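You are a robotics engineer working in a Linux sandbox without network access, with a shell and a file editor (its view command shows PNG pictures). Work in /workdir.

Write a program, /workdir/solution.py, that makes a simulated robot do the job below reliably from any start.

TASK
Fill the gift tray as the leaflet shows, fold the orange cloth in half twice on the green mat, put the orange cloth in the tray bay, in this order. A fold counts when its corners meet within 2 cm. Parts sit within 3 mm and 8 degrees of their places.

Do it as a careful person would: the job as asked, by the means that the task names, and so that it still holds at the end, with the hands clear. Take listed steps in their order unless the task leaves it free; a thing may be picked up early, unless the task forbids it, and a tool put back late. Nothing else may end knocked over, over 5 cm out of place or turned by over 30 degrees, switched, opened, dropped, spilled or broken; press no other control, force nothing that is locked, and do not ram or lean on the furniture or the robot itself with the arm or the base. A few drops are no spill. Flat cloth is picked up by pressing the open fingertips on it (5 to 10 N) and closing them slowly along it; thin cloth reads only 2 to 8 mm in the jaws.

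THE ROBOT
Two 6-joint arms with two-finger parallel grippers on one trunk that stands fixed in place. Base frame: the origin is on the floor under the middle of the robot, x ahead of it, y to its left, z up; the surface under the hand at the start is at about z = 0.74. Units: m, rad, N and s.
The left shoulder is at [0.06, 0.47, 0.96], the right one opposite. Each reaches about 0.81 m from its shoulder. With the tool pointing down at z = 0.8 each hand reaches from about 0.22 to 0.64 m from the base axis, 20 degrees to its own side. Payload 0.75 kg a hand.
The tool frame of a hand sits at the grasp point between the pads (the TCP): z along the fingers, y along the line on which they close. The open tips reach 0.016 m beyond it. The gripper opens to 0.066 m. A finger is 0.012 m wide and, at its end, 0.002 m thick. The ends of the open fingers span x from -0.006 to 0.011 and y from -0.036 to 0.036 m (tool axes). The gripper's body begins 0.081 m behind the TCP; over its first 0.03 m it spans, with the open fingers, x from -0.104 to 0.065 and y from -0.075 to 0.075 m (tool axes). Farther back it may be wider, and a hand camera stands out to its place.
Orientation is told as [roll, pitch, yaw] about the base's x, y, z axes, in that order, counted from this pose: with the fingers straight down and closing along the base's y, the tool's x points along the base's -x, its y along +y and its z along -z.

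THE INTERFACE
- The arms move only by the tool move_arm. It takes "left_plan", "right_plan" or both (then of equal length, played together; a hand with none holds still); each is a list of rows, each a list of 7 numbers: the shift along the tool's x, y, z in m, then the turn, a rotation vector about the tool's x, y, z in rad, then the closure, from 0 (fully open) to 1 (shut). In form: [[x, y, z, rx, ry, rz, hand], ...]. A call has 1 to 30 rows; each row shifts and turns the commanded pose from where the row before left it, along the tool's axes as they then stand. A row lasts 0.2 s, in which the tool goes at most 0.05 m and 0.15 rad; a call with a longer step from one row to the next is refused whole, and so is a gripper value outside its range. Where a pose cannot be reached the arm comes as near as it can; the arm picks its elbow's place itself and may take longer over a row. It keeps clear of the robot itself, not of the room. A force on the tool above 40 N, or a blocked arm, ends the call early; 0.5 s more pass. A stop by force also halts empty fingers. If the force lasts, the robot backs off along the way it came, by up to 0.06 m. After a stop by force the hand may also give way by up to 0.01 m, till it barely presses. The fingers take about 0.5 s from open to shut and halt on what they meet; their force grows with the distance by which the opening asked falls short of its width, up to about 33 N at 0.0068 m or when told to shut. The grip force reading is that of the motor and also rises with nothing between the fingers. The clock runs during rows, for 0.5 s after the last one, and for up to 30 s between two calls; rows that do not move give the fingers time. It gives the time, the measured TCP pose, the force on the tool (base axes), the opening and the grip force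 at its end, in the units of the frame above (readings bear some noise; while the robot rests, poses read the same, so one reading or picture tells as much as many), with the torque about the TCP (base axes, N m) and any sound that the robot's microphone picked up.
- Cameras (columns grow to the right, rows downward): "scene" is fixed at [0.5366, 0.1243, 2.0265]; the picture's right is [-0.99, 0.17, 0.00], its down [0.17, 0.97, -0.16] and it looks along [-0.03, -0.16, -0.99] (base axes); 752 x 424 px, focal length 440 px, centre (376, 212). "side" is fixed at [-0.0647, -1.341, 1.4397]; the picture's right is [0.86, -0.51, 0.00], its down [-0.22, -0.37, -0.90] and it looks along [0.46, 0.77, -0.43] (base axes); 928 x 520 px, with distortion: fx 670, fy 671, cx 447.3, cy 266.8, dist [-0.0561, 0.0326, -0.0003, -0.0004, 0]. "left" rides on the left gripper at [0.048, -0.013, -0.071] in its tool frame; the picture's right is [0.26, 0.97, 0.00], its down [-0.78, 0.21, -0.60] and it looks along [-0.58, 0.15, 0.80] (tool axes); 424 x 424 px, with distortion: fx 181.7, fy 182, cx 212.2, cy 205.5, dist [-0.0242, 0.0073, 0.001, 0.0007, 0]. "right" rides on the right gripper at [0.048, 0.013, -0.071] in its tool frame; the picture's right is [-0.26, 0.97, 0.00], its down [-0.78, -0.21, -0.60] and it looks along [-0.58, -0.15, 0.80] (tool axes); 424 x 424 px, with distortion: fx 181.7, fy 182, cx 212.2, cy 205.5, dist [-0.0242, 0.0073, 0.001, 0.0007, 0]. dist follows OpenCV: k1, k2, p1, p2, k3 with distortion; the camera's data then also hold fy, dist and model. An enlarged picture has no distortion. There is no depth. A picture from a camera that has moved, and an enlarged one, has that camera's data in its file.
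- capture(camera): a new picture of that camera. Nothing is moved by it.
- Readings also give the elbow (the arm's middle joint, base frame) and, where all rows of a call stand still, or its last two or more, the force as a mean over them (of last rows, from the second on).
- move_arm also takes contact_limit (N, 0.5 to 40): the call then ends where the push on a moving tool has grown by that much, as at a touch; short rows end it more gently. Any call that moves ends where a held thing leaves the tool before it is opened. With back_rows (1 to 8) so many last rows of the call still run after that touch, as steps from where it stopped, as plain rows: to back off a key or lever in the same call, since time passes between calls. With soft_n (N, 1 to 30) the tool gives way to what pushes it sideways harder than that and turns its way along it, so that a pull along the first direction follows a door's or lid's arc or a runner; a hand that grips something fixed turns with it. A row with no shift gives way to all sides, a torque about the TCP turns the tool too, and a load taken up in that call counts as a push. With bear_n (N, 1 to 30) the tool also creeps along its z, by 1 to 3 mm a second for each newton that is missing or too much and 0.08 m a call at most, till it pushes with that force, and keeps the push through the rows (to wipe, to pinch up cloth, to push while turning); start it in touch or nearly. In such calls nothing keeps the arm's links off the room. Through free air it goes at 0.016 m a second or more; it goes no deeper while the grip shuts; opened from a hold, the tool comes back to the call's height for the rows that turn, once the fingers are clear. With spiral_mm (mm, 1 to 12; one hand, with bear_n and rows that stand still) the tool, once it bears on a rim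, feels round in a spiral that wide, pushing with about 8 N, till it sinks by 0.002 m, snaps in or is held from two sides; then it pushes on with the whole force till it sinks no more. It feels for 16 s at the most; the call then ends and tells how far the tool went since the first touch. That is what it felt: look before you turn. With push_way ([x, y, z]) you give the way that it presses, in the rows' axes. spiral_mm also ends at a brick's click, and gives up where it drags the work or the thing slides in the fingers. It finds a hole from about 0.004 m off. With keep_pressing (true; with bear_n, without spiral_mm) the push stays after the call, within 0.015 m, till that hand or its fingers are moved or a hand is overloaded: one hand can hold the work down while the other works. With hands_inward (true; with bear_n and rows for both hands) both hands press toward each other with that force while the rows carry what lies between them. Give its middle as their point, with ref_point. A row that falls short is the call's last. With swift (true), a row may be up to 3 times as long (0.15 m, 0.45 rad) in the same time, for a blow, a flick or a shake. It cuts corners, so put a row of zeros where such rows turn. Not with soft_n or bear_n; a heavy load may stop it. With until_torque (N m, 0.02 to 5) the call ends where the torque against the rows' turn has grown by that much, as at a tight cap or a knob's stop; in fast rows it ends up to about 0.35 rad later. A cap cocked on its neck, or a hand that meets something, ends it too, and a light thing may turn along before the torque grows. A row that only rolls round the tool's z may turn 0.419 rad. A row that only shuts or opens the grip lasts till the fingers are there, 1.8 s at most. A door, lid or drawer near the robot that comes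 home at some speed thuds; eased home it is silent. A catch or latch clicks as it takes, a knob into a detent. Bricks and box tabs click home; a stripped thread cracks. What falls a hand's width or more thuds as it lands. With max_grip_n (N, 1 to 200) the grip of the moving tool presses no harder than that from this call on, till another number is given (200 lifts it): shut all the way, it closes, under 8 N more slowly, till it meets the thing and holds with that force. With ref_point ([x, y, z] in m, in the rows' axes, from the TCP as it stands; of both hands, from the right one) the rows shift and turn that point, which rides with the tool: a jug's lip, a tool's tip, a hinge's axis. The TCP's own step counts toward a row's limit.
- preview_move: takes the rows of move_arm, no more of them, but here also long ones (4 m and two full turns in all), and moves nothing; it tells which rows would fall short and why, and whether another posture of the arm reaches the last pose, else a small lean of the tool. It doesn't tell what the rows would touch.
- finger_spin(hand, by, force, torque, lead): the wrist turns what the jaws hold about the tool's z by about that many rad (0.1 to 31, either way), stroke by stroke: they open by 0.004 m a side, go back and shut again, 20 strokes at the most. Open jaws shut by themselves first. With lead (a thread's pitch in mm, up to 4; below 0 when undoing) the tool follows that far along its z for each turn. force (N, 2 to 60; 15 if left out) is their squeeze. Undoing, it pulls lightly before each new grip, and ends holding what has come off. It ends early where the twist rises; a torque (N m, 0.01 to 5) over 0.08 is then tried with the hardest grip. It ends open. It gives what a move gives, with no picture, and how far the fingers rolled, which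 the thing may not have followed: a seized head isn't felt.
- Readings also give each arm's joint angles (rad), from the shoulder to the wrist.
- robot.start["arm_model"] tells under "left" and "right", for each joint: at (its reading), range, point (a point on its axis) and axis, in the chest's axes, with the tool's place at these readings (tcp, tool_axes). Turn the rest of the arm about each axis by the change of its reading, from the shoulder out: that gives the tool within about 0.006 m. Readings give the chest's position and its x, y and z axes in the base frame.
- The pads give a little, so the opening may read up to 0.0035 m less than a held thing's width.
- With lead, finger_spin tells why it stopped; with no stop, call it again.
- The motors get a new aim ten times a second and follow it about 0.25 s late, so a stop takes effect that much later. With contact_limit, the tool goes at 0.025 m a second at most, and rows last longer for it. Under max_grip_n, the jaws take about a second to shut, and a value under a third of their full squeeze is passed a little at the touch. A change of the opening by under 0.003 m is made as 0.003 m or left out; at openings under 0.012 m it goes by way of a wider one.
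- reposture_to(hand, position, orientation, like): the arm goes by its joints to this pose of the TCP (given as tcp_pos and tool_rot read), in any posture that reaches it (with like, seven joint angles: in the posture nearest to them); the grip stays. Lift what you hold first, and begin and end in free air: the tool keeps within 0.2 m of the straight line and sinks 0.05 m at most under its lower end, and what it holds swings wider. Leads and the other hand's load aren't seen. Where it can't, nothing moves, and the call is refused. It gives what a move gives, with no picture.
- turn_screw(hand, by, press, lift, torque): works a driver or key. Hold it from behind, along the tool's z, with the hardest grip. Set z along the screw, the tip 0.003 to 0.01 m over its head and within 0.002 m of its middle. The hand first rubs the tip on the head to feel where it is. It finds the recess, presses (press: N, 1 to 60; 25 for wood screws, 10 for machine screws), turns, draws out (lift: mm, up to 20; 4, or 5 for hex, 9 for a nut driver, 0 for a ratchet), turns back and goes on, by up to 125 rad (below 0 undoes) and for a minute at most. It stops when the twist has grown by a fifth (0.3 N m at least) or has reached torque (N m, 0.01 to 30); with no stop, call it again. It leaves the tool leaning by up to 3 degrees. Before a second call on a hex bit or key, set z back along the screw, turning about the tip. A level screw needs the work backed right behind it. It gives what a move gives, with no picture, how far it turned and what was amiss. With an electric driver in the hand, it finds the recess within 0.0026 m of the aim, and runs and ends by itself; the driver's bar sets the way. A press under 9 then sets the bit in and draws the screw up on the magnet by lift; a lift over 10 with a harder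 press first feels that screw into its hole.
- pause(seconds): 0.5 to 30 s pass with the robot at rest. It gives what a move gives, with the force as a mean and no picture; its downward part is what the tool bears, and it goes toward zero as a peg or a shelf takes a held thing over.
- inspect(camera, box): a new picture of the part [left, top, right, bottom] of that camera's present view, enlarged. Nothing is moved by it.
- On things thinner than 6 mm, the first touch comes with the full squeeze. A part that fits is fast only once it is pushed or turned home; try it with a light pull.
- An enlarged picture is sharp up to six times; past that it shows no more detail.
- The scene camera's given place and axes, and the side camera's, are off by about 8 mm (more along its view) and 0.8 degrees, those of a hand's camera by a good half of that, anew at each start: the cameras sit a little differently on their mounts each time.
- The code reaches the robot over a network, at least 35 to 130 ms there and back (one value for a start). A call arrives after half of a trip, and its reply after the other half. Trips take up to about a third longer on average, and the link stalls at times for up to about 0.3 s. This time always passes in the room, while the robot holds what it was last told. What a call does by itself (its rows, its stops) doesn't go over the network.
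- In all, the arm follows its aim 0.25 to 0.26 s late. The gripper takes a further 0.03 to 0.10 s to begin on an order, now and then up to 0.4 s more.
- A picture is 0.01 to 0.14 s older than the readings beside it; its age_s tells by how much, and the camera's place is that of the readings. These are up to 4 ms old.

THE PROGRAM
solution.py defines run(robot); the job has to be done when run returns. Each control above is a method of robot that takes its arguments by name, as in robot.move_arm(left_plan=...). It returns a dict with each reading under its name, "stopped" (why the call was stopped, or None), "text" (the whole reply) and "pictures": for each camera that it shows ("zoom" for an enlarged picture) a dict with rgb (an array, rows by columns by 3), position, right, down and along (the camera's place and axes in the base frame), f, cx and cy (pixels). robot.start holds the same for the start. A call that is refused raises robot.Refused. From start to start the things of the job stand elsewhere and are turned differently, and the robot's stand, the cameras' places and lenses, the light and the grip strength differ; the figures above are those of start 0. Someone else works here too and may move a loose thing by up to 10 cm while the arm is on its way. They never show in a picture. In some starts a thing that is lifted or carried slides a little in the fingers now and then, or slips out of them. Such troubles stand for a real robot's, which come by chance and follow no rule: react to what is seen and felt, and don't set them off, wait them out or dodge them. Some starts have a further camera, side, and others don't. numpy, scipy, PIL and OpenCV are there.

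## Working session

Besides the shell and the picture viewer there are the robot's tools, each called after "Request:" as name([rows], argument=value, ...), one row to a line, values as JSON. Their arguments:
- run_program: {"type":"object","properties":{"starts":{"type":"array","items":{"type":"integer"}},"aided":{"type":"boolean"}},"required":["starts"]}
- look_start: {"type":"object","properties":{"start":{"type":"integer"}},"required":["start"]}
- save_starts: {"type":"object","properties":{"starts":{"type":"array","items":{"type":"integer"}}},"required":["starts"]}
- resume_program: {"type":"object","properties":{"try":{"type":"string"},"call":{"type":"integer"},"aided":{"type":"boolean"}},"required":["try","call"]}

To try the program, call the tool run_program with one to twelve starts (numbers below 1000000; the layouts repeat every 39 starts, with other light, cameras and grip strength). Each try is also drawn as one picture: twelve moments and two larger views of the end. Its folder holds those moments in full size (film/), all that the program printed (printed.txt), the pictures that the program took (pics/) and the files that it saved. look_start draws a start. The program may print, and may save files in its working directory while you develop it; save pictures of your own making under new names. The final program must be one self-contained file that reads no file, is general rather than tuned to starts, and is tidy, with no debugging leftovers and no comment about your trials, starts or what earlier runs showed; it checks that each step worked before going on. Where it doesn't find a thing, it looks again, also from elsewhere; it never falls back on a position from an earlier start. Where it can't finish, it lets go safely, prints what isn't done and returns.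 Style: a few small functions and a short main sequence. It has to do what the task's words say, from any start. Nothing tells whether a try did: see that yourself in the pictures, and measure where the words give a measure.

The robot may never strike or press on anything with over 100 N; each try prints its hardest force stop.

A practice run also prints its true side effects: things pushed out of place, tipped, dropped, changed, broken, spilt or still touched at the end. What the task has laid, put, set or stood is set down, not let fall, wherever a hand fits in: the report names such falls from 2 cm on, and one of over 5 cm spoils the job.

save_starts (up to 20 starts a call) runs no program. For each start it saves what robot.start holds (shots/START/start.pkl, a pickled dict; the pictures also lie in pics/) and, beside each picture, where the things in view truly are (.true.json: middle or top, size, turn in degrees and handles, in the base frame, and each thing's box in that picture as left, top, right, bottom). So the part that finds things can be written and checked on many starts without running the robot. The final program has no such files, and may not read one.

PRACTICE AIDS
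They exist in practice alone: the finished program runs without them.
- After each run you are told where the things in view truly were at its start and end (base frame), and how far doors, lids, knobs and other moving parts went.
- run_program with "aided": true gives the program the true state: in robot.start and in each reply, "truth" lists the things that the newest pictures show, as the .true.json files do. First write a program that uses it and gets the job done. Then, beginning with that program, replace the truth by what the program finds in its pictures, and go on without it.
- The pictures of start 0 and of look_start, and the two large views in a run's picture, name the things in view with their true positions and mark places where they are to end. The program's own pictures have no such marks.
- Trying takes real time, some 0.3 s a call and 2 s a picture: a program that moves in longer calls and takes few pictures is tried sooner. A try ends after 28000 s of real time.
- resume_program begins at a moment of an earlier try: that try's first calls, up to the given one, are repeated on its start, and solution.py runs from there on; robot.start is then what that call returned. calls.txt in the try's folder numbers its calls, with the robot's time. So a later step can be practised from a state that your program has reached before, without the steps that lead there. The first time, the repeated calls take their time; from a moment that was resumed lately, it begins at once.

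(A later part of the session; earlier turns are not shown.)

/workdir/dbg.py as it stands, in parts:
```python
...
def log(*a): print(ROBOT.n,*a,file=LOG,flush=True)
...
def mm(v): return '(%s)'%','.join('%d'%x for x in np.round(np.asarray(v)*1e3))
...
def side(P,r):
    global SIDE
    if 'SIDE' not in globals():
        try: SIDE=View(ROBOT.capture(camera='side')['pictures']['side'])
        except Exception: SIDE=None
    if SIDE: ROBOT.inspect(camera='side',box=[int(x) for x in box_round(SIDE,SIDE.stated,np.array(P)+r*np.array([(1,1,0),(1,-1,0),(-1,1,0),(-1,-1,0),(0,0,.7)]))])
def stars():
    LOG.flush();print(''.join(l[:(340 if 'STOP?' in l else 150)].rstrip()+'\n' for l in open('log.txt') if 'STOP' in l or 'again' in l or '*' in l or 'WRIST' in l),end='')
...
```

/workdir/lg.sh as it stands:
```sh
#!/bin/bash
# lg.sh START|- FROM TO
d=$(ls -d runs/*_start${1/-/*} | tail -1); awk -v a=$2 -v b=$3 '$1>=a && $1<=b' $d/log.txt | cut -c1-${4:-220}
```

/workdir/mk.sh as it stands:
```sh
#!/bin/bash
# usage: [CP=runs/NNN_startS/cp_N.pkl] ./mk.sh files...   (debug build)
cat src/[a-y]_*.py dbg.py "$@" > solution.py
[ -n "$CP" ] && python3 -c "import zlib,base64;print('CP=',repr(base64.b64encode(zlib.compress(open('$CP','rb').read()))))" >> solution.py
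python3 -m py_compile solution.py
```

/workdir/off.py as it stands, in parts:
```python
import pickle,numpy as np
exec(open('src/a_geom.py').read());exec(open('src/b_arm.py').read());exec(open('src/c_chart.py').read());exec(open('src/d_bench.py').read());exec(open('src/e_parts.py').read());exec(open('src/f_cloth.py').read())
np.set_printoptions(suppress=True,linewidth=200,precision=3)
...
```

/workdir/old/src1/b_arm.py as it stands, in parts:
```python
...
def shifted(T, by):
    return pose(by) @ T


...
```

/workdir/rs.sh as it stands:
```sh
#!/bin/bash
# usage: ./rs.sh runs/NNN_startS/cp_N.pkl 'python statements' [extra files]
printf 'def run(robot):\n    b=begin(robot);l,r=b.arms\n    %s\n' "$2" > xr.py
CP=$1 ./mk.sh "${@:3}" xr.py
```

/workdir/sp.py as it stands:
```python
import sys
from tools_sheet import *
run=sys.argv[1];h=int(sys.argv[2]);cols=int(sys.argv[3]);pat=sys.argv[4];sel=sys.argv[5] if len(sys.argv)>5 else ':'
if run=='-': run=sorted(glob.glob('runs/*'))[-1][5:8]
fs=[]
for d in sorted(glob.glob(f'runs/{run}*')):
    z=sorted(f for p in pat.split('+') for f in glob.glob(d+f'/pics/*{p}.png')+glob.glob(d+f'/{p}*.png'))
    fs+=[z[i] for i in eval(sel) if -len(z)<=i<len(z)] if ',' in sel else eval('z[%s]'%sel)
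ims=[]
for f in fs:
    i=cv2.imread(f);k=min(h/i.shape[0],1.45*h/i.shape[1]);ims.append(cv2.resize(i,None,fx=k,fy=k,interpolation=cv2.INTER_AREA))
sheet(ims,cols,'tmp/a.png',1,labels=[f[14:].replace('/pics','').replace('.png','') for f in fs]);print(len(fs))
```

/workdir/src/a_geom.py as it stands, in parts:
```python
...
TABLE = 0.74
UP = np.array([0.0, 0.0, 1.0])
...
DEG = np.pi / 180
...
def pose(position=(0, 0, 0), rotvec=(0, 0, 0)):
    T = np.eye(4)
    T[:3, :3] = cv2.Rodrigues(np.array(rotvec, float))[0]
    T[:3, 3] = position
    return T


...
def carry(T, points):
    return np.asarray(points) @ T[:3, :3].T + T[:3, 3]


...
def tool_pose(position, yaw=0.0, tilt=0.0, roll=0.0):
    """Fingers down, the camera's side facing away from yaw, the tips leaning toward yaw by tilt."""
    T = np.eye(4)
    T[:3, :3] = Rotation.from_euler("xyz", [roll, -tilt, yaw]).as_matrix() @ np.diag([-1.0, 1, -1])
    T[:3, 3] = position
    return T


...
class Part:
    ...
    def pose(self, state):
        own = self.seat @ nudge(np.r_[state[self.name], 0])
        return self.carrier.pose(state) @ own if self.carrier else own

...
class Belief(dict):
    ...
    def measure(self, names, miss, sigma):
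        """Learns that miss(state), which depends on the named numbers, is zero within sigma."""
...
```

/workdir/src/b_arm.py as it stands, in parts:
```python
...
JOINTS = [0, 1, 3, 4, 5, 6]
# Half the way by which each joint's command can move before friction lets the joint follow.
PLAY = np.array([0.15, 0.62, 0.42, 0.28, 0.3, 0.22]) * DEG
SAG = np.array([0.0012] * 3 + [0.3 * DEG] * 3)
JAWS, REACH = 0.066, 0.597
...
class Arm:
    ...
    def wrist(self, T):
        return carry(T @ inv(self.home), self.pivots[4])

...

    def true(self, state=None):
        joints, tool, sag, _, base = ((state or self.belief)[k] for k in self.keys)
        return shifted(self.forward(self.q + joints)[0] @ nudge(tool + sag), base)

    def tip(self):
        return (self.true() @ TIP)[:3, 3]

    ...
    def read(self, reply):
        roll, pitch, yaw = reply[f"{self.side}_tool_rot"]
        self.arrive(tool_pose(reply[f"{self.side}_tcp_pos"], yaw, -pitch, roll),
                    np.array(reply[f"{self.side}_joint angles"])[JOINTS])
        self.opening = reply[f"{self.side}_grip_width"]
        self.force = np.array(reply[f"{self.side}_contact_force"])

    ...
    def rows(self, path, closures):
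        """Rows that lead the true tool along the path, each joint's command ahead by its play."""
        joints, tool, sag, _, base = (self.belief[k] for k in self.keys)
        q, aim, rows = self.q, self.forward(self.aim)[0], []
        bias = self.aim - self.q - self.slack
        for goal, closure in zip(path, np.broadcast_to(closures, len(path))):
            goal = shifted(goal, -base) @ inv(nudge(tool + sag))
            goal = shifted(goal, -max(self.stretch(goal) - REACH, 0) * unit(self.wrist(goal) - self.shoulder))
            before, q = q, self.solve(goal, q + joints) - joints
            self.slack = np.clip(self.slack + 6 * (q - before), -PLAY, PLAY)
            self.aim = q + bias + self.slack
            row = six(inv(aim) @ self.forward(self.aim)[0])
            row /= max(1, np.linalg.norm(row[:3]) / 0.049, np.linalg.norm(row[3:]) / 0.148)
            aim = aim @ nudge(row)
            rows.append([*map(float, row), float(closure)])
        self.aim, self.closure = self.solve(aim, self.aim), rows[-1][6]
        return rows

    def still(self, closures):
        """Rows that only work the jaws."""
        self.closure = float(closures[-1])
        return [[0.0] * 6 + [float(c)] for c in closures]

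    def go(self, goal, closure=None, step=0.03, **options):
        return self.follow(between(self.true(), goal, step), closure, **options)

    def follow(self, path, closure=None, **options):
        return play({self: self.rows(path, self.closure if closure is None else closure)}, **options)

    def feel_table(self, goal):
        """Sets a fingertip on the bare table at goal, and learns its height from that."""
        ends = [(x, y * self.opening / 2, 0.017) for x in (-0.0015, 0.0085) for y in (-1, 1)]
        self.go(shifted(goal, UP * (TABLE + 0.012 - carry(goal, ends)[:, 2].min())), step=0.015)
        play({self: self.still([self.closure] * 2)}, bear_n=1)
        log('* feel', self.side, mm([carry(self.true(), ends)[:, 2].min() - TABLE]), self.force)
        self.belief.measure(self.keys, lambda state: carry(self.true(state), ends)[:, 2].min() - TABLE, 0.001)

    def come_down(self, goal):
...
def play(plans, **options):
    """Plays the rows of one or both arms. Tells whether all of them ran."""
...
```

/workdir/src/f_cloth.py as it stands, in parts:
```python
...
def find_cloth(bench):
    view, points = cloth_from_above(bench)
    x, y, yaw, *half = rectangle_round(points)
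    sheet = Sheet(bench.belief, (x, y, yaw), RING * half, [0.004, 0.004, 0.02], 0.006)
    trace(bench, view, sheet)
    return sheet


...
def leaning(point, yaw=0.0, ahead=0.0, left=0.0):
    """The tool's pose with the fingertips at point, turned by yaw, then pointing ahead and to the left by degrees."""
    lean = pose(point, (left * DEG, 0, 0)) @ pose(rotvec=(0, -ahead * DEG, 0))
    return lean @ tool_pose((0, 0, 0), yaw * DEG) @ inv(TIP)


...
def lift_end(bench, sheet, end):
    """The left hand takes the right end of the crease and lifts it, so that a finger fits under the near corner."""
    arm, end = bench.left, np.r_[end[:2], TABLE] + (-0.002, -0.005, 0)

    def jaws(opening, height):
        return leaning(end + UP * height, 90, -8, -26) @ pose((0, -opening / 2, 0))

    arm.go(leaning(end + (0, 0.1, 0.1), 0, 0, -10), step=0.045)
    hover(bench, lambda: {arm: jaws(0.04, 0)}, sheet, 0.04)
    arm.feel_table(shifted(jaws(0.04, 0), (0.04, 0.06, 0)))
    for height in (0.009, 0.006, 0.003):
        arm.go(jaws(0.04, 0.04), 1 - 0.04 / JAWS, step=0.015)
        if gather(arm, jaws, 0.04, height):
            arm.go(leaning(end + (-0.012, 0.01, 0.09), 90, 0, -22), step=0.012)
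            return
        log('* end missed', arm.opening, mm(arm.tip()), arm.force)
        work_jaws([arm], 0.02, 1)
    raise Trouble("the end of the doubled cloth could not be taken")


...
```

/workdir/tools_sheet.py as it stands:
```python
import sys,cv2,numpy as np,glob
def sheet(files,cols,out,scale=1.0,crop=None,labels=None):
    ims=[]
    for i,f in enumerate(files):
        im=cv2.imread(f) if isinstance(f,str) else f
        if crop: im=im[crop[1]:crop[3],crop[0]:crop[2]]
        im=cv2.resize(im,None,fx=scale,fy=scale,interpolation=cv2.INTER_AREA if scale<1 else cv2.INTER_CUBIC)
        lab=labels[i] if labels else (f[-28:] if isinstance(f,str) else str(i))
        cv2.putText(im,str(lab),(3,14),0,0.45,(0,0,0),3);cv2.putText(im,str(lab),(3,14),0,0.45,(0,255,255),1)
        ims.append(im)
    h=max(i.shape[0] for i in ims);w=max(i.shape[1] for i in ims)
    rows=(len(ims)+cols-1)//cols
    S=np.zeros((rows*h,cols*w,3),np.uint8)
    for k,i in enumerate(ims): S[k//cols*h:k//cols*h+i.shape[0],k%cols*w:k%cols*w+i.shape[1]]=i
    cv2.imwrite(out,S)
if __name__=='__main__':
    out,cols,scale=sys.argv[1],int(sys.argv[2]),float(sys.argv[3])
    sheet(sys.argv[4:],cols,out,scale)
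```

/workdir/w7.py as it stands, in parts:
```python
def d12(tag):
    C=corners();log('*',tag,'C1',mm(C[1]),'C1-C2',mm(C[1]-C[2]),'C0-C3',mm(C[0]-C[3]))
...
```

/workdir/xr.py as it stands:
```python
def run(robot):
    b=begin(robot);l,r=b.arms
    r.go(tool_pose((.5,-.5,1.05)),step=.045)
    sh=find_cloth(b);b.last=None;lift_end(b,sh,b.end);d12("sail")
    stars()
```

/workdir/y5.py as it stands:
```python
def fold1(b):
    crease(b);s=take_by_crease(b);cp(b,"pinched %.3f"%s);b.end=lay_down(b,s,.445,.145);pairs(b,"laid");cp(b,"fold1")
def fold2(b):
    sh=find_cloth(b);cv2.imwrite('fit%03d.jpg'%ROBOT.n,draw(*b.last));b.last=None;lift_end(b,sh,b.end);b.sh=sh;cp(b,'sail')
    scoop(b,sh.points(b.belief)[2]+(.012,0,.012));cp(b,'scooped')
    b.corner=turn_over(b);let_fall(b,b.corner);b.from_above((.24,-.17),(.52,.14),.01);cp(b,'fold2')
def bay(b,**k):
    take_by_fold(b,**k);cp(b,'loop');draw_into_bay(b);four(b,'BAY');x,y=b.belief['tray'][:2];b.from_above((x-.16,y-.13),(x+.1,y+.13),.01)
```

```bash
cd /workdir; python3 - <<'E'
import re
p='src/b_arm.py';s=open(p).read()
s=s.replace('''# Half the way by which each joint's command can move before friction lets the joint follow.
PLAY = np.array([0.15, 0.62, 0.42, 0.28, 0.3, 0.22]) * DEG
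''','''# Half the way by which each joint's command can move before friction lets the joint follow,
# and how that and the joint's droop grow for each metre that the wrist is out from the shoulder.
PLAY = np.array([0.14, 0, 0.38, 0.25, 0.3, 0.2]) * DEG
MORE_PLAY, DROOP = np.outer((1.57, 2.5), np.eye(6)[1]) * DEG
''')
s=s.replace('''        bias = self.aim - self.q - self.slack
''','''        bias = self.aim - self.q - self.slack + DROOP * self.reach(self.true())
''')
s=s.replace('''            self.slack = np.clip(self.slack + 6 * (q - before), -PLAY, PLAY)
            self.aim = q + bias + self.slack
''','''            play = PLAY + MORE_PLAY * self.reach(goal)
            self.slack = np.clip(self.slack + 6 * (q - before), -play, play)
            self.aim = q + bias + self.slack - DROOP * self.reach(goal)
''')
s=s.replace('''    def true(self, state=None):''','''    def reach(self, T):
        return np.hypot(*(self.wrist(T) - self.shoulder)[:2])

    def true(self, state=None):''')
s=s.replace("play = PLAY + MORE_PLAY","loose = PLAY + MORE_PLAY").replace("-play, play)","-loose, loose)")
s=s.replace('''        self.go(shifted(goal, UP * (TABLE + 0.012 - carry(goal, ends)[:, 2].min())), step=0.015)
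        play({self: self.still([self.closure] * 2)}, bear_n=1)
        log('* feel', self.side, mm([carry(self.true(), ends)[:, 2].min() - TABLE]), self.force)
        self.belief.measure(self.keys, lambda state: carry(self.true(state), ends)[:, 2].min() - TABLE, 0.001)
''','''
        def height(state):
            return carry(self.true(state), ends)[:, 2].min() - TABLE

        self.go(shifted(goal, UP * (TABLE + 0.008 - carry(goal, ends)[:, 2].min())), step=0.012)
        h0 = height(self.belief)
        play({self: self.still([self.closure] * 8)}, bear_n=2)
        log('* feel', self.side, mm([h0, height(self.belief)]), self.force)
        if abs(height(self.belief)) < 0.012:
            self.belief.measure(self.keys, height, 0.001)
''')
open(p,'w').write(s)
E
ls runs/081_start1/*.pkl; ./rs.sh runs/081_start1/cp_195.pkl 'fold2(b);bay(b);stars()' y5.py
```

```text
runs/081_start1/cp_116.pkl
runs/081_start1/cp_141.pkl
runs/081_start1/cp_168.pkl
runs/081_start1/cp_190.pkl
runs/081_start1/cp_195.pkl
runs/081_start1/cp_203.pkl
runs/081_start1/cp_212.pkl
runs/081_start1/cp_221.pkl
runs/081_start1/cp_226.pkl
runs/081_start1/cp_232.pkl
runs/081_start1/cp_32.pkl
runs/081_start1/cp_57.pkl
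runs/081_start1/cp_7.pkl
runs/081_start1/cp_76.pkl
runs/081_start1/cp_97.pkl
```

Request:
resume_program(try="081_start1", call=195, aided=true)

```text
start 1: the program crashed; ended at 325 s after 18 calls; force stops 0; side effects: none; picture: runs/115_start1/film.png
truly, at the start (base frame, m): incense stand middle [0.493, -0.096, 0.757], turned 58.0 degrees; blue powder jar middle [0.398, -0.11, 0.765], turned -89.0 degrees; brass bell middle [0.353, -0.034, 0.779], turned 152.0 degrees; green powder jar middle [0.579, -0.018, 0.765], turned -121.0 degrees; brass candlestick middle [0.477, -0.012, 0.763], turned -71.0 degrees; white candle middle [0.261, -0.127, 0.765], turned -165.0 degrees; stubby incense stick middle [0.26, -0.024, 0.758], turned -95.0 degrees; orange cloth middle [0.484, 0.206, 0.742], its own corners [[0.321, 0.377, 0.74], [0.307, 0.048, 0.74], [0.647, 0.033, 0.74], [0.661, 0.363, 0.74]], 100% lying open; green mat top [0.547, 0.02, 0.74], turned -90.0 degrees; tray bay top [0.365, -0.285, 0.745], turned -90.0 degrees; red-lined gift tray middle [0.396, -0.285, 0.752], turned -90.0 degrees
truly, at the end (base frame, m): incense stand middle [0.511, -0.191, 0.769], turned 57.0 degrees; blue powder jar middle [0.511, -0.232, 0.777], turned -80.0 degrees; brass bell middle [0.513, -0.283, 0.791], turned 151.0 degrees; green powder jar middle [0.511, -0.331, 0.777], turned 148.0 degrees; brass candlestick middle [0.512, -0.377, 0.775], turned -56.0 degrees; white candle middle [0.513, -0.377, 0.807], turned -166.0 degrees; stubby incense stick middle [0.512, -0.191, 0.792], turned -96.0 degrees; orange cloth middle [0.367, 0.135, 0.743], its own corners [[0.294, 0.305, 0.74], [0.295, -0.029, 0.741], [0.296, -0.039, 0.74],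 [0.29, 0.3, 0.74]], 46% lying open; green mat top [0.547, 0.02, 0.74], turned -90.0 degrees; tray bay top [0.365, -0.285, 0.745], turned -90.0 degrees; gold parcel middle [0.337, -0.675, 0.757], turned -85.0 degrees; red-lined gift tray middle [0.396, -0.285, 0.752], turned -90.0 degrees; wick packet middle [0.447, -0.675, 0.755], turned -93.0 degrees; teal box lid flap middle [0.412, -0.783, 0.741], turned to 0.0 degrees (shut 90.0, open 0.0); leaflet middle [0.781, -0.178, 0.873], turned -89.0 degrees; teal box left lid wing middle [0.276, -0.896, 0.741], turned to 0.0 degrees (shut 90.0, open 0.0)
truly, parts that move: teal box lid flap turns from 90 (shut) to 0 (open) degrees: 0 at the start, 0 to 0 on the way, 0 at the end; teal box left lid wing turns from 90 (shut) to 0 (open) degrees: 0 at the start, 0 to 0 on the way, 0 at the end; teal box lid turns from 90 (shut) to 0 (open) degrees: 0 at the start, 0 to 0 on the way, 0 at the end
Traceback (most recent call last):
  File "solution.py", line 1497, in run
    fold2(b);bay(b);stars()
    ~~~~~^^^
  File "solution.py", line 1490, in fold2
    sh=find_cloth(b);cv2.imwrite('fit%03d.jpg'%ROBOT.n,draw(*b.last));b.last=None;lift_end(b,sh,b.end);b.sh=sh;cp(b,'sail')
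                                                                                  ~~~~~~~~^^^^^^^^^^^^
  File "solution.py", line 1267, in lift_end
    raise Trouble("the end of the doubled cloth could not be taken")
<run_path>.Trouble: the end of the doubled cloth could not be taken
```

```bash
cd /workdir; ./lg.sh 1 0 999 260 | tail -20; cat runs/115_start1/calls.txt | tail -20 | cut -c1-200
```

```text
199 sight l tray0.9(40) fing1.0(183) h00.0(1) h11.0(19) h21.0(21) h31.0(23) h40.4(55) h50.5(42) h61.0(24) h71.0(15) mat1.0(46) d [-1.6 -3.9  4. ] [-1.2 -1.2 -0.3] tip [470.6  -2.5 819.6] 
201 * feel left (9,4) [-2.2  2.5  7.1]
204 * end missed 0.0 (444,-2,747) [ 12.2 -10.4   0. ]
208 * end missed 0.0 (450,3,746) [12.7 -9.1 -3.8]
212 * end missed 0.0 (459,3,746) [13.8 -8.4  0.2]
194 290.9 s move_arm
195 290.9 s capture
196 291.1 s inspect
197 294.1 s move_arm
198 297.9 s move_arm
199 298.1 s capture
200 301.0 s move_arm
201 303.2 s move_arm
202 305.1 s move_arm
203 306.5 s move_arm
204 309.7 s move_arm
205 310.7 s move_arm
206 311.9 s move_arm
207 313.7 s move_arm
208 316.9 s move_arm
209 317.9 s move_arm
210 319.2 s move_arm
211 321.2 s move_arm
212 324.4 s move_arm
213 325.4 s move_arm
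```

```bash
cd /workdir; cat w8.py; cat w7.py; ls runs/113_start1 runs/113_start1/pics; cat runs/113_start1/log.txt | cut -c1-220
```

```text
def gather(arm, jaws, opening, height):
    above = jaws(opening, 0.02);P=[(jaws(0,0)@TIP)[:3,3]]
    arm.follow(between(arm.true(), above, 0.015) + between(above, jaws(opening, height), 0.004));side(P,.03);log('*',mm(arm.tip()),mm((jaws(opening,height)@TIP)[:3,3]),arm.force)
    O = np.r_[np.linspace(opening, 0, 12)[1:], 0, 0]
    for o in (O[:5],O[5:9],O[9:]):
        arm.follow([jaws(width, height) for width in o], 1 - o / JAWS);side(P,.03);log('*',mm(arm.tip()),mm((jaws(o[-1],height)@TIP)[:3,3]),arm.force,arm.opening)
    return has_cloth(arm)
def d12(tag):
    C=corners();log('*',tag,'C1',mm(C[1]),'C1-C2',mm(C[1]-C[2]),'C0-C3',mm(C[0]-C[3]))
def lift3(b,sheet,end,pin=-.012,inn=-.008,opening=.04,high=.09,h=0.,back=-.025,lean=-20):
    arm,end=b.left,np.r_[end[:2],TABLE]+(pin,inn,0)
    def jaws(w,z): return leaning(end+(w/2,0,z),90,0,lean)
    arm.go(leaning(end+(0,0.1,0.1),0,0,-10),step=0.045)
    hover(b,lambda:{arm:jaws(opening,0)},sheet,opening)
    arm.follow(between(arm.true(),jaws(opening,.02),.015)+between(jaws(opening,.02),jaws(opening,h),.004));side([end],.05)
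    O=np.r_[np.linspace(opening,0,11)[1:],0,0];arm.follow([jaws(w,h) for w in O],1-O/JAWS);d12('pinched %.4f'%arm.opening);side([end],.05)
    b.depth=arm.tip()[0]-sheet.points(b.belief)[2,0];log('* depth %.3f'%b.depth)
    arm.go(leaning(end+(back,0.01,high),90,0,lean),step=0.012);d12('sail');side([end+(-.06,0,.03)],.1)
runs/113_start1:
calls.txt
film
film.png
fit200.jpg
log.txt
pics
printed.txt
solution.py

runs/113_start1/pics:
229_scene.json
229_scene.png
231_zoom.json
231_zoom.png
234_left.json
234_left.png
240_side.json
240_side.png
241_zoom.json
241_zoom.png
243_zoom.json
243_zoom.png
245_zoom.json
245_zoom.png
247_zoom.json
247_zoom.png
249_scene.json
249_scene.png
200 sight l tray1.0(26) fing1.0(183) h11.0(21) h21.0(23) h31.0(24) h40.5(58) h50.5(43) h61.0(25) h70.9(18) mat1.0(42) d [-1.7 -3.9  4.4] [-1.2 -1.2 -0.1] tip [469.6  -1.6 811.1] 
202 * feel left (22) [ 1.3 -0.2  3.2]
206 * (470,-3,755) (467,-2,746) [-7.7  7.   2.3]
208 * (458,0,739) (458,-2,748) [ 14.2 -11.3  -5.3] 0.0218
210 * (448,-2,749) (451,-1,749) [11.8 -8.6 -5.4] 0.0076
212 * (447,0,749) (447,-1,749) [ 11.9 -10.4   0. ] 0.0017
214 * sail C1 (338,-36,1) C1-C2 (1,10,1) C0-C3 (3,5,0)
```

View /workdir/runs/115_start1/film.png

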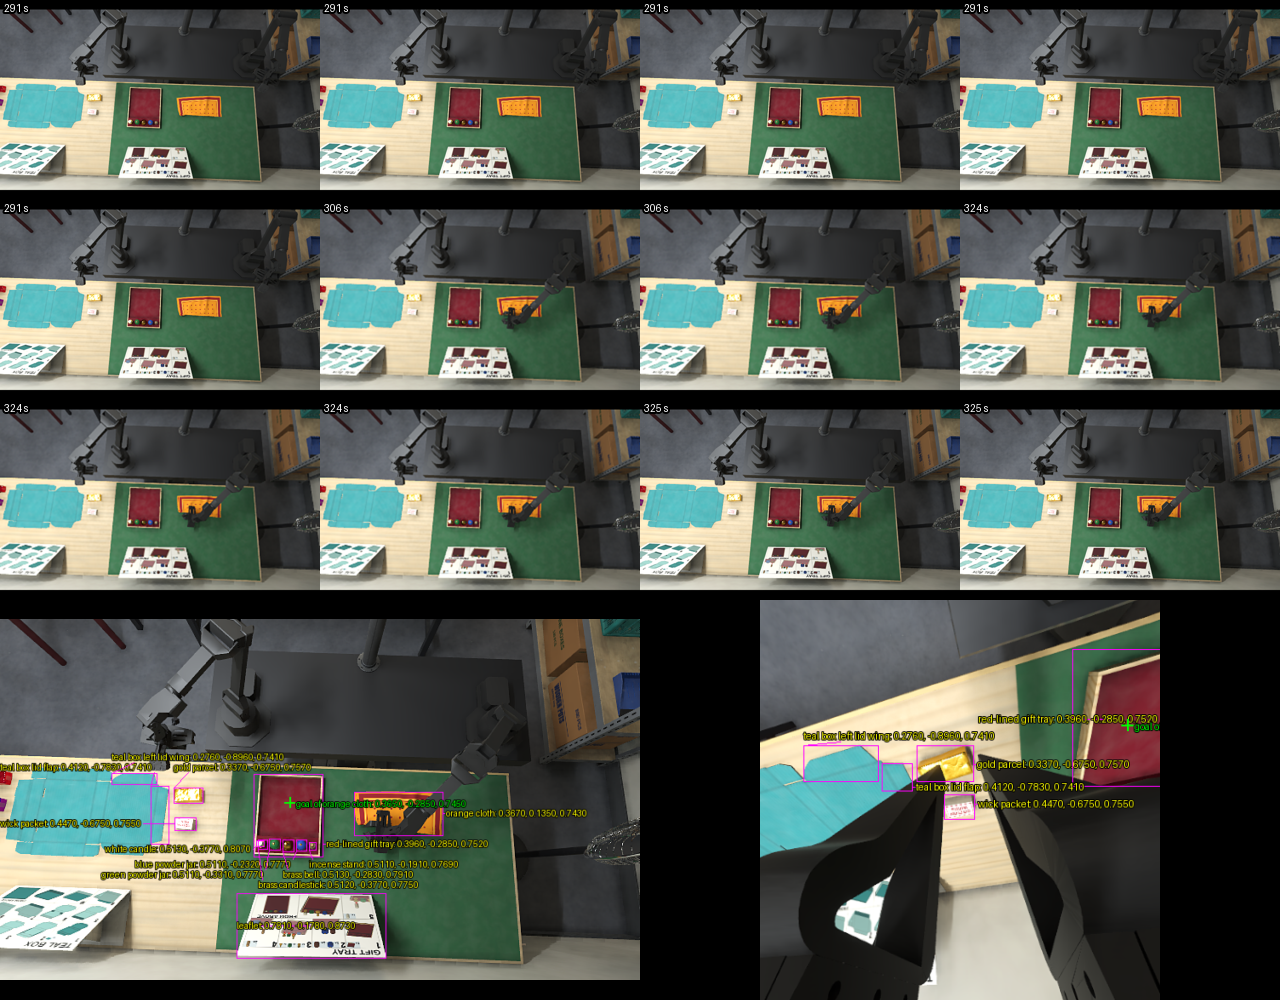

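```bash
cd /workdir; cat > w9.py <<'E'
def sailtest(b):
    b.right.go(tool_pose((.5,-.5,1.05)),step=.045)
    sh=find_cloth(b);b.last=None
    try: lift_end(b,sh,b.end);d12('sail')
    except Trouble as e: print(e)
    stars()
E
sed -i 's/for height in (0.009, 0.006, 0.003):/for height in HEIGHTS:/' src/f_cloth.py; echo 'HEIGHTS=(.009,)' >> w9.py
./rs.sh runs/081_start1/cp_195.pkl 'sailtest(b)' y5.py w7.py w8.py w9.py
```

```text
(no output)
```

Request:
resume_program(try="081_start1", call=195, aided=true)

```text
start 1: the program ran to its end; ended at 316 s after 19 calls; force stops 0; side effects: gift cloth is still touched; picture: runs/116_start1/film.png
truly, at the start (base frame, m): incense stand middle [0.493, -0.096, 0.757], turned 58.0 degrees; blue powder jar middle [0.398, -0.11, 0.765], turned -89.0 degrees; brass bell middle [0.353, -0.034, 0.779], turned 152.0 degrees; green powder jar middle [0.579, -0.018, 0.765], turned -121.0 degrees; brass candlestick middle [0.477, -0.012, 0.763], turned -71.0 degrees; white candle middle [0.261, -0.127, 0.765], turned -165.0 degrees; stubby incense stick middle [0.26, -0.024, 0.758], turned -95.0 degrees; orange cloth middle [0.484, 0.206, 0.742], its own corners [[0.321, 0.377, 0.74], [0.307, 0.048, 0.74], [0.647, 0.033, 0.74], [0.661, 0.363, 0.74]], 100% lying open; green mat top [0.547, 0.02, 0.74], turned -90.0 degrees; tray bay top [0.365, -0.285, 0.745], turned -90.0 degrees; red-lined gift tray middle [0.396, -0.285, 0.752], turned -90.0 degrees
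truly, at the end (base frame, m): incense stand middle [0.511, -0.191, 0.769], turned 57.0 degrees; blue powder jar middle [0.511, -0.232, 0.777], turned -80.0 degrees; brass bell middle [0.513, -0.283, 0.791], turned 151.0 degrees; green powder jar middle [0.511, -0.331, 0.777], turned 148.0 degrees; brass candlestick middle [0.512, -0.377, 0.775], turned -56.0 degrees; white candle middle [0.513, -0.377, 0.807], turned -166.0 degrees; stubby incense stick middle [0.512, -0.191, 0.792], turned -96.0 degrees; orange cloth middle [0.375, 0.128, 0.76], its own corners [[0.294, 0.29, 0.74], [0.329, -0.043, 0.756], [0.324, -0.052, 0.756], [0.29, 0.285, 0.74]], 42% lying open; green mat top [0.547, 0.02, 0.74], turned -90.0 degrees; tray bay top [0.365, -0.285, 0.745], turned -90.0 degrees; red-lined gift tray middle [0.396, -0.285, 0.752], turned -90.0 degrees; wick packet middle [0.447, -0.675, 0.755], turned -93.0 degrees; gold parcel middle [0.337, -0.675, 0.757], turned -85.0 degrees; leaflet middle [0.781, -0.178, 0.873], turned -89.0 degrees; teal box lid flap middle [0.412, -0.783, 0.741], turned to 0.0 degrees (shut 90.0, open 0.0)
truly, parts that move: teal box lid flap turns from 90 (shut) to 0 (open) degrees: 0 at the start, 0 to 0 on the way, 0 at the end; teal box left lid wing turns from 90 (shut) to 0 (open) degrees: 0 at the start, 0 to 0 on the way, 0 at the end; teal box lid turns from 90 (shut) to 0 (open) degrees: 0 at the start, 0 to 0 on the way, 0 at the end
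202 * feel left (12,4) [-6.6  5.4  5.3]
206 * (470,0,747) (467,-2,746) [-10.9   9.1   6. ]
208 * (464,0,746) (458,-2,748) [ 14.5 -10.9  -4.5] 0.0221
210 * (446,-3,746) (451,-1,749) [13.3 -9.6 -5.2] 0.0073
212 * (445,0,748) (447,-1,749) [ 11.9 -10.5  -0.5] 0.0017
214 * sail C1 (328,-43,16) C1-C2 (4,9,0) C0-C3 (4,6,0)
```

```bash
cd /workdir; python3 sp.py - 330 2 zoom 1:
```

```text
4
```

View /workdir/tmp/a.png

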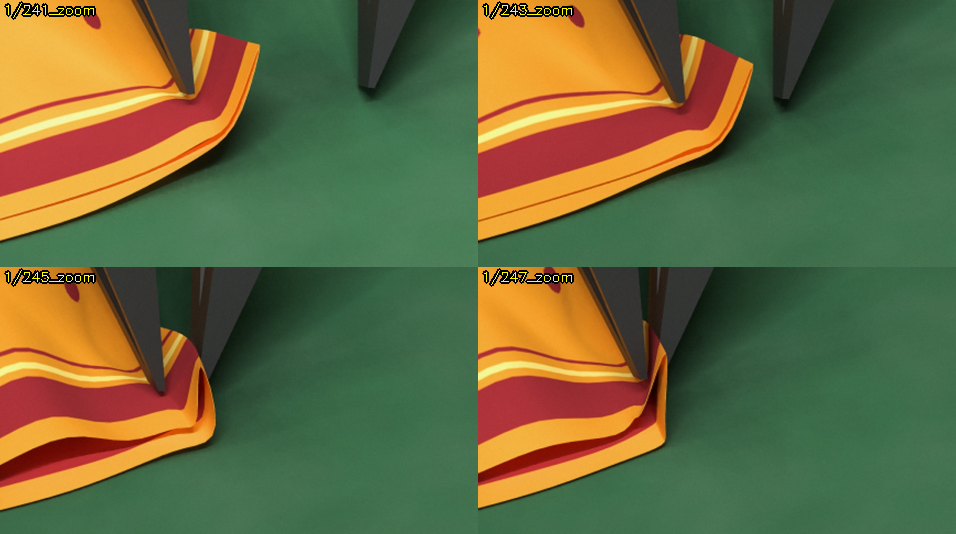

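```bash
cd /workdir; python3 - <<'E'
p='src/f_cloth.py';s=open(p).read()
s=s.replace("return leaning(end + UP * height, 90, -8, -26) @ pose((0, -opening / 2, 0))","return leaning(end + (-0.2 * opening, 0, height), 90, -8, -26) @ pose((0, -opening / 2, 0))")
open(p,'w').write(s)
E
sed -i 's/HEIGHTS=.*/HEIGHTS=(.013,)/' w9.py
./rs.sh runs/081_start1/cp_195.pkl 'sailtest(b)' y5.py w7.py w8.py w9.py
```

```text
(no output)
```

Request:
resume_program(try="081_start1", call=195, aided=true)

```text
start 1: the program ran to its end; ended at 317 s after 19 calls; force stops 0; side effects: gift cloth is still touched; picture: runs/117_start1/film.png
truly, at the start (base frame, m): incense stand middle [0.493, -0.096, 0.757], turned 58.0 degrees; blue powder jar middle [0.398, -0.11, 0.765], turned -89.0 degrees; brass bell middle [0.353, -0.034, 0.779], turned 152.0 degrees; green powder jar middle [0.579, -0.018, 0.765], turned -121.0 degrees; brass candlestick middle [0.477, -0.012, 0.763], turned -71.0 degrees; white candle middle [0.261, -0.127, 0.765], turned -165.0 degrees; stubby incense stick middle [0.26, -0.024, 0.758], turned -95.0 degrees; orange cloth middle [0.484, 0.206, 0.742], its own corners [[0.321, 0.377, 0.74], [0.307, 0.048, 0.74], [0.647, 0.033, 0.74], [0.661, 0.363, 0.74]], 100% lying open; green mat top [0.547, 0.02, 0.74], turned -90.0 degrees; tray bay top [0.365, -0.285, 0.745], turned -90.0 degrees; red-lined gift tray middle [0.396, -0.285, 0.752], turned -90.0 degrees
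truly, at the end (base frame, m): incense stand middle [0.511, -0.191, 0.769], turned 57.0 degrees; blue powder jar middle [0.511, -0.232, 0.777], turned -80.0 degrees; brass bell middle [0.513, -0.283, 0.791], turned 151.0 degrees; green powder jar middle [0.511, -0.331, 0.777], turned 148.0 degrees; brass candlestick middle [0.512, -0.377, 0.775], turned -56.0 degrees; white candle middle [0.513, -0.377, 0.807], turned -166.0 degrees; stubby incense stick middle [0.512, -0.191, 0.792], turned -96.0 degrees; orange cloth middle [0.376, 0.128, 0.76], its own corners [[0.294, 0.29, 0.74], [0.334, -0.042, 0.749], [0.331, -0.052, 0.748], [0.291, 0.284, 0.74]], 42% lying open; green mat top [0.547, 0.02, 0.74], turned -90.0 degrees; tray bay top [0.365, -0.285, 0.745], turned -90.0 degrees; red-lined gift tray middle [0.396, -0.285, 0.752], turned -90.0 degrees; wick packet middle [0.447, -0.675, 0.755], turned -93.0 degrees; gold parcel middle [0.337, -0.675, 0.757], turned -85.0 degrees; leaflet middle [0.781, -0.178, 0.873], turned -89.0 degrees; teal box lid flap middle [0.412, -0.783, 0.741], turned to 0.0 degrees (shut 90.0, open 0.0)
truly, parts that move: teal box lid flap turns from 90 (shut) to 0 (open) degrees: 0 at the start, 0 to 0 on the way, 0 at the end; teal box left lid wing turns from 90 (shut) to 0 (open) degrees: 0 at the start, 0 to 0 on the way, 0 at the end; teal box lid turns from 90 (shut) to 0 (open) degrees: 0 at the start, 0 to 0 on the way, 0 at the end
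202 * feel left (11,4) [-3.2  4.1  5.6]
206 * (464,-1,752) (459,-2,750) [-10.1   7.9   3.4]
208 * (453,-2,748) (453,-2,752) [ 13.7 -11.7  -6.5] 0.0216
210 * (449,-1,752) (449,-1,753) [13.4 -9.8 -5.5] 0.007
212 * (447,0,753) (447,-1,753) [ 12.1 -10.6   0. ] 0.0017
214 * sail C1 (333,-42,9) C1-C2 (2,10,1) C0-C3 (3,5,0)
```

```bash
cd /workdir; python3 sp.py - 250 4 zoom 1:
```

```text
4
```

View /workdir/tmp/a.png

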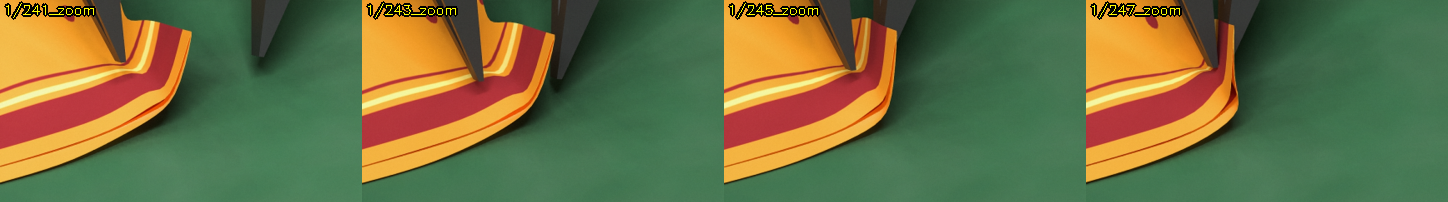

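```bash
cd /workdir; sed -i 's/for height in HEIGHTS:/for height in (0.013, 0.009, 0.004):/' src/f_cloth.py; ./rs.sh runs/081_start1/cp_195.pkl 'fold2(b);bay(b);stars()' y5.py
```

```text
(no output)
```

Request:
resume_program(try="081_start1", call=195, aided=true)

```text
start 1: the program ran to its end; ended at 403 s after 72 calls; force stops 0; side effects: none; picture: runs/118_start1/film.png
truly, at the start (base frame, m): incense stand middle [0.493, -0.096, 0.757], turned 58.0 degrees; blue powder jar middle [0.398, -0.11, 0.765], turned -89.0 degrees; brass bell middle [0.353, -0.034, 0.779], turned 152.0 degrees; green powder jar middle [0.579, -0.018, 0.765], turned -121.0 degrees; brass candlestick middle [0.477, -0.012, 0.763], turned -71.0 degrees; white candle middle [0.261, -0.127, 0.765], turned -165.0 degrees; stubby incense stick middle [0.26, -0.024, 0.758], turned -95.0 degrees; orange cloth middle [0.484, 0.206, 0.742], its own corners [[0.321, 0.377, 0.74], [0.307, 0.048, 0.74], [0.647, 0.033, 0.74], [0.661, 0.363, 0.74]], 100% lying open; green mat top [0.547, 0.02, 0.74], turned -90.0 degrees; tray bay top [0.365, -0.285, 0.745], turned -90.0 degrees; red-lined gift tray middle [0.396, -0.285, 0.752], turned -90.0 degrees
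truly, at the end (base frame, m): incense stand middle [0.511, -0.192, 0.769], turned 57.0 degrees; blue powder jar middle [0.511, -0.233, 0.777], turned -80.0 degrees; brass bell middle [0.513, -0.284, 0.791], turned 151.0 degrees; green powder jar middle [0.511, -0.331, 0.777], turned 148.0 degrees; brass candlestick middle [0.513, -0.377, 0.775], turned -56.0 degrees; white candle middle [0.513, -0.378, 0.807], turned -166.0 degrees; stubby incense stick middle [0.512, -0.192, 0.792], turned -96.0 degrees; orange cloth middle [0.447, 0.019, 0.749], its own corners [[0.36, 0.104, 0.74], [0.528, -0.03, 0.745], [0.547, -0.041, 0.75], [0.349, 0.086, 0.74]], 23% lying open; green mat top [0.547, 0.02, 0.74], turned -90.0 degrees; tray bay top [0.365, -0.286, 0.745], turned -90.0 degrees; gold parcel middle [0.337, -0.675, 0.757], turned -85.0 degrees; wick packet middle [0.447, -0.675, 0.755], turned -93.0 degrees; teal box lid flap middle [0.412, -0.783, 0.741], turned to 0.0 degrees (shut 90.0, open 0.0); teal box left lid wing middle [0.276, -0.896, 0.741], turned to 0.0 degrees (shut 90.0, open 0.0); teal box lid middle [0.412, -0.899, 0.741], turned to 0.0 degrees (shut 90.0, open 0.0)
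truly, parts that move: teal box lid flap turns from 90 (shut) to 0 (open) degrees: 0 at the start, 0 to 0 on the way, 0 at the end; teal box left lid wing turns from 90 (shut) to 0 (open) degrees: 0 at the start, 0 to 0 on the way, 0 at the end; teal box lid turns from 90 (shut) to 0 (open) degrees: 0 at the start, 0 to 0 on the way, 0 at the end
201 * feel left (10,4) [ 3.3 -0.8  6.1]
213 * tri (4,-8,-2) C2 (-3,-10,-2) z (3,1)
217 * shut tip (373,-28,20) C1 (-25,-12,-18) C2 (-27,-23,-19) C3 (289,282) C0 (4,7,1) [0.0017, 0.0]
217 * span 0.099
220 * hung tip (305,-134,155) C1 (116,-62,-110) C2 (111,-74,-114) C3 (348,91) C0 (6,10,1) [0.0017, 0.0]
224 * C3 (349,87) (5,11,1) seen (13,10)
227 * C3 (349,86) (6,10,1) seen (14,8)
230 * C3 (348,86) (8,11,2) seen False
233 * C3 (347,85) (8,14,1) seen (16,13)
233 WRIST right 56 0.562 [  72.   61.   55.  -51.   60. -170.]
243 * C3 (344,83) (9,20,0) seen (17,19)
243 WRIST right 61 0.581 [  73.   67.   44.  -49.   63. -174.]
245 * laid tip (382,86,20) C1 (157,-89,-4) C2 (178,-97,-1) C3 (344,83) C0 (9,20,0) [0.0157, 0.0]
247 WRIST right 63 0.577 [  76.   64.   51.  -50.   64. -169.]
248 WRIST right 67 0.619 [  52.   70.    2.  -35.  126. -100.]
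252 * FOLD2 C3 (344,83,0) (9,20,0) (195,-87,17) (216,-95,19) max 237 open 0.24 w [0.0157, 0.016]
252 * fell (157,-90) (178,-98)
254 WRIST right 59 0.621 [47. 60. 29. -7. 83. 47.]
256 WRIST right 80 0.613 [47. 70.  2. -7. 98. 46.]
257 WRIST right 72 0.632 [49. 70.  9. -7. 84. 49.]
259 * shut C3 (349,85,0) (10,18,0) (179,-113,6) (198,-122,14) max 234 open 0.23 w [0.0157, 0.0]
262 * drag C3 (349,86,0) (11,18,0) (179,-116,5) (198,-127,10) max 236 open 0.23 w [0.0157, 0.0]
266 * BAY C3 (349,86,0) (11,18,0) (179,-116,5) (198,-127,10) max 236 open 0.23 w [0.0157, 0.0241]
```

```bash
cd /workdir; python3 sp.py - 300 3 zoom 1:
```

```text
7
```

View /workdir/tmp/a.png

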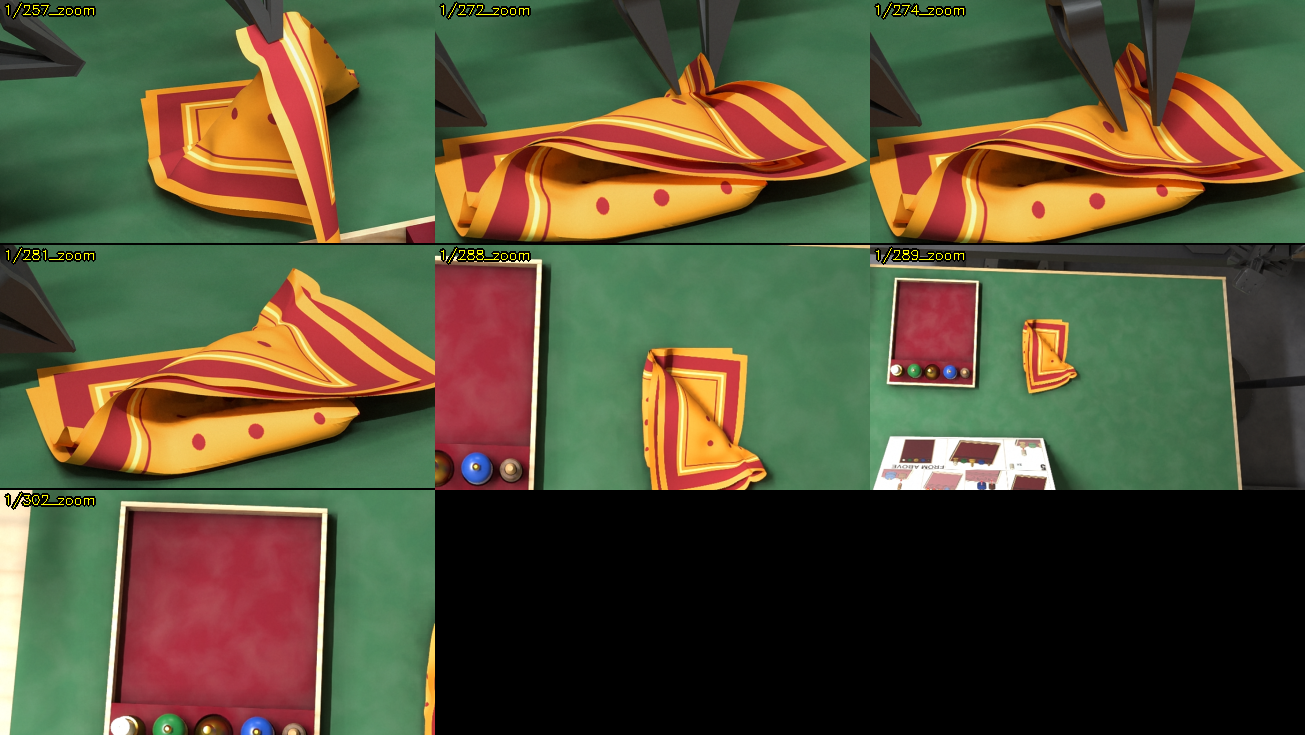

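```bash
cd /workdir; ls runs/118_start1/*.pkl; cat > w9.py <<'E'
def sailtest(b):
    b.right.go(tool_pose((.5,-.5,1.05)),step=.045)
    sh=find_cloth(b);b.last=None
    lift_end(b,sh,b.end);end=np.r_[b.end[:2],TABLE]
    for x,y,z in ((-.012,.005,.09),(-.012,.005,.105),(-.012,.005,.12),(-.03,.005,.12),(-.03,.005,.135),(-.03,-.02,.135)):
        b.left.go(leaning(end+(x,y,z),90,0,-22),step=.01);d12('sail '+mm(b.left.tip()));side([end+(-.07,0,.03)],.09)
    stars()
E
./rs.sh runs/081_start1/cp_195.pkl 'sailtest(b)' y5.py w7.py w9.py
```

```text
runs/118_start1/cp_205.pkl
runs/118_start1/cp_217.pkl
runs/118_start1/cp_234.pkl
runs/118_start1/cp_253.pkl
runs/118_start1/cp_259.pkl
```

Request:
resume_program(try="081_start1", call=195, aided=true)

```text
start 1: the program ran to its end; ended at 322 s after 30 calls; force stops 0; side effects: gift cloth is still touched; picture: runs/119_start1/film.png
truly, at the start (base frame, m): incense stand middle [0.493, -0.096, 0.757], turned 58.0 degrees; blue powder jar middle [0.398, -0.11, 0.765], turned -89.0 degrees; brass bell middle [0.353, -0.034, 0.779], turned 152.0 degrees; green powder jar middle [0.579, -0.018, 0.765], turned -121.0 degrees; brass candlestick middle [0.477, -0.012, 0.763], turned -71.0 degrees; white candle middle [0.261, -0.127, 0.765], turned -165.0 degrees; stubby incense stick middle [0.26, -0.024, 0.758], turned -95.0 degrees; orange cloth middle [0.484, 0.206, 0.742], its own corners [[0.321, 0.377, 0.74], [0.307, 0.048, 0.74], [0.647, 0.033, 0.74], [0.661, 0.363, 0.74]], 100% lying open; green mat top [0.547, 0.02, 0.74], turned -90.0 degrees; tray bay top [0.365, -0.285, 0.745], turned -90.0 degrees; red-lined gift tray middle [0.396, -0.285, 0.752], turned -90.0 degrees
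truly, at the end (base frame, m): incense stand middle [0.511, -0.191, 0.769], turned 57.0 degrees; blue powder jar middle [0.511, -0.232, 0.777], turned -80.0 degrees; brass bell middle [0.513, -0.283, 0.791], turned 151.0 degrees; green powder jar middle [0.511, -0.331, 0.777], turned 148.0 degrees; brass candlestick middle [0.512, -0.377, 0.775], turned -56.0 degrees; white candle middle [0.513, -0.377, 0.807], turned -166.0 degrees; stubby incense stick middle [0.512, -0.191, 0.792], turned -96.0 degrees; orange cloth middle [0.386, 0.089, 0.78], its own corners [[0.317, 0.247, 0.74], [0.392, -0.061, 0.771], [0.389, -0.076, 0.753], [0.314, 0.242, 0.74]], 34% lying open; green mat top [0.547, 0.02, 0.74], turned -90.0 degrees; tray bay top [0.365, -0.285, 0.745], turned -90.0 degrees; red-lined gift tray middle [0.396, -0.285, 0.752], turned -90.0 degrees; wick packet middle [0.447, -0.675, 0.755], turned -93.0 degrees; gold parcel middle [0.337, -0.675, 0.757], turned -85.0 degrees; leaflet middle [0.781, -0.178, 0.873], turned -89.0 degrees; teal box lid flap middle [0.412, -0.783, 0.741], turned to 0.0 degrees (shut 90.0, open 0.0)
truly, parts that move: teal box lid flap turns from 90 (shut) to 0 (open) degrees: 0 at the start, 0 to 0 on the way, 0 at the end; teal box left lid wing turns from 90 (shut) to 0 (open) degrees: 0 at the start, 0 to 0 on the way, 0 at the end; teal box lid turns from 90 (shut) to 0 (open) degrees: 0 at the start, 0 to 0 on the way, 0 at the end
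202 * feel left (13,4) [-7.8  6.8  6.4]
208 * sail (437,10,833) C1 (355,-35,10) C1-C2 (14,9,9) C0-C3 (3,4,3)
212 * sail (436,10,840) C1 (364,-38,12) C1-C2 (13,9,12) C0-C3 (3,3,0)
215 * sail (438,8,861) C1 (393,-40,21) C1-C2 (8,10,18) C0-C3 (2,4,0)
218 * sail (416,8,860) C1 (398,-30,9) C1-C2 (6,17,9) C0-C3 (3,5,0)
221 * sail (423,11,875) C1 (400,-37,31) C1-C2 (3,14,18) C0-C3 (3,4,0)
224 * sail (417,-16,877) C1 (390,-60,31) C1-C2 (4,14,19) C0-C3 (3,5,0)
```

```bash
cd /workdir; python3 sp.py - 300 3 zoom 1:
```

```text
6
```

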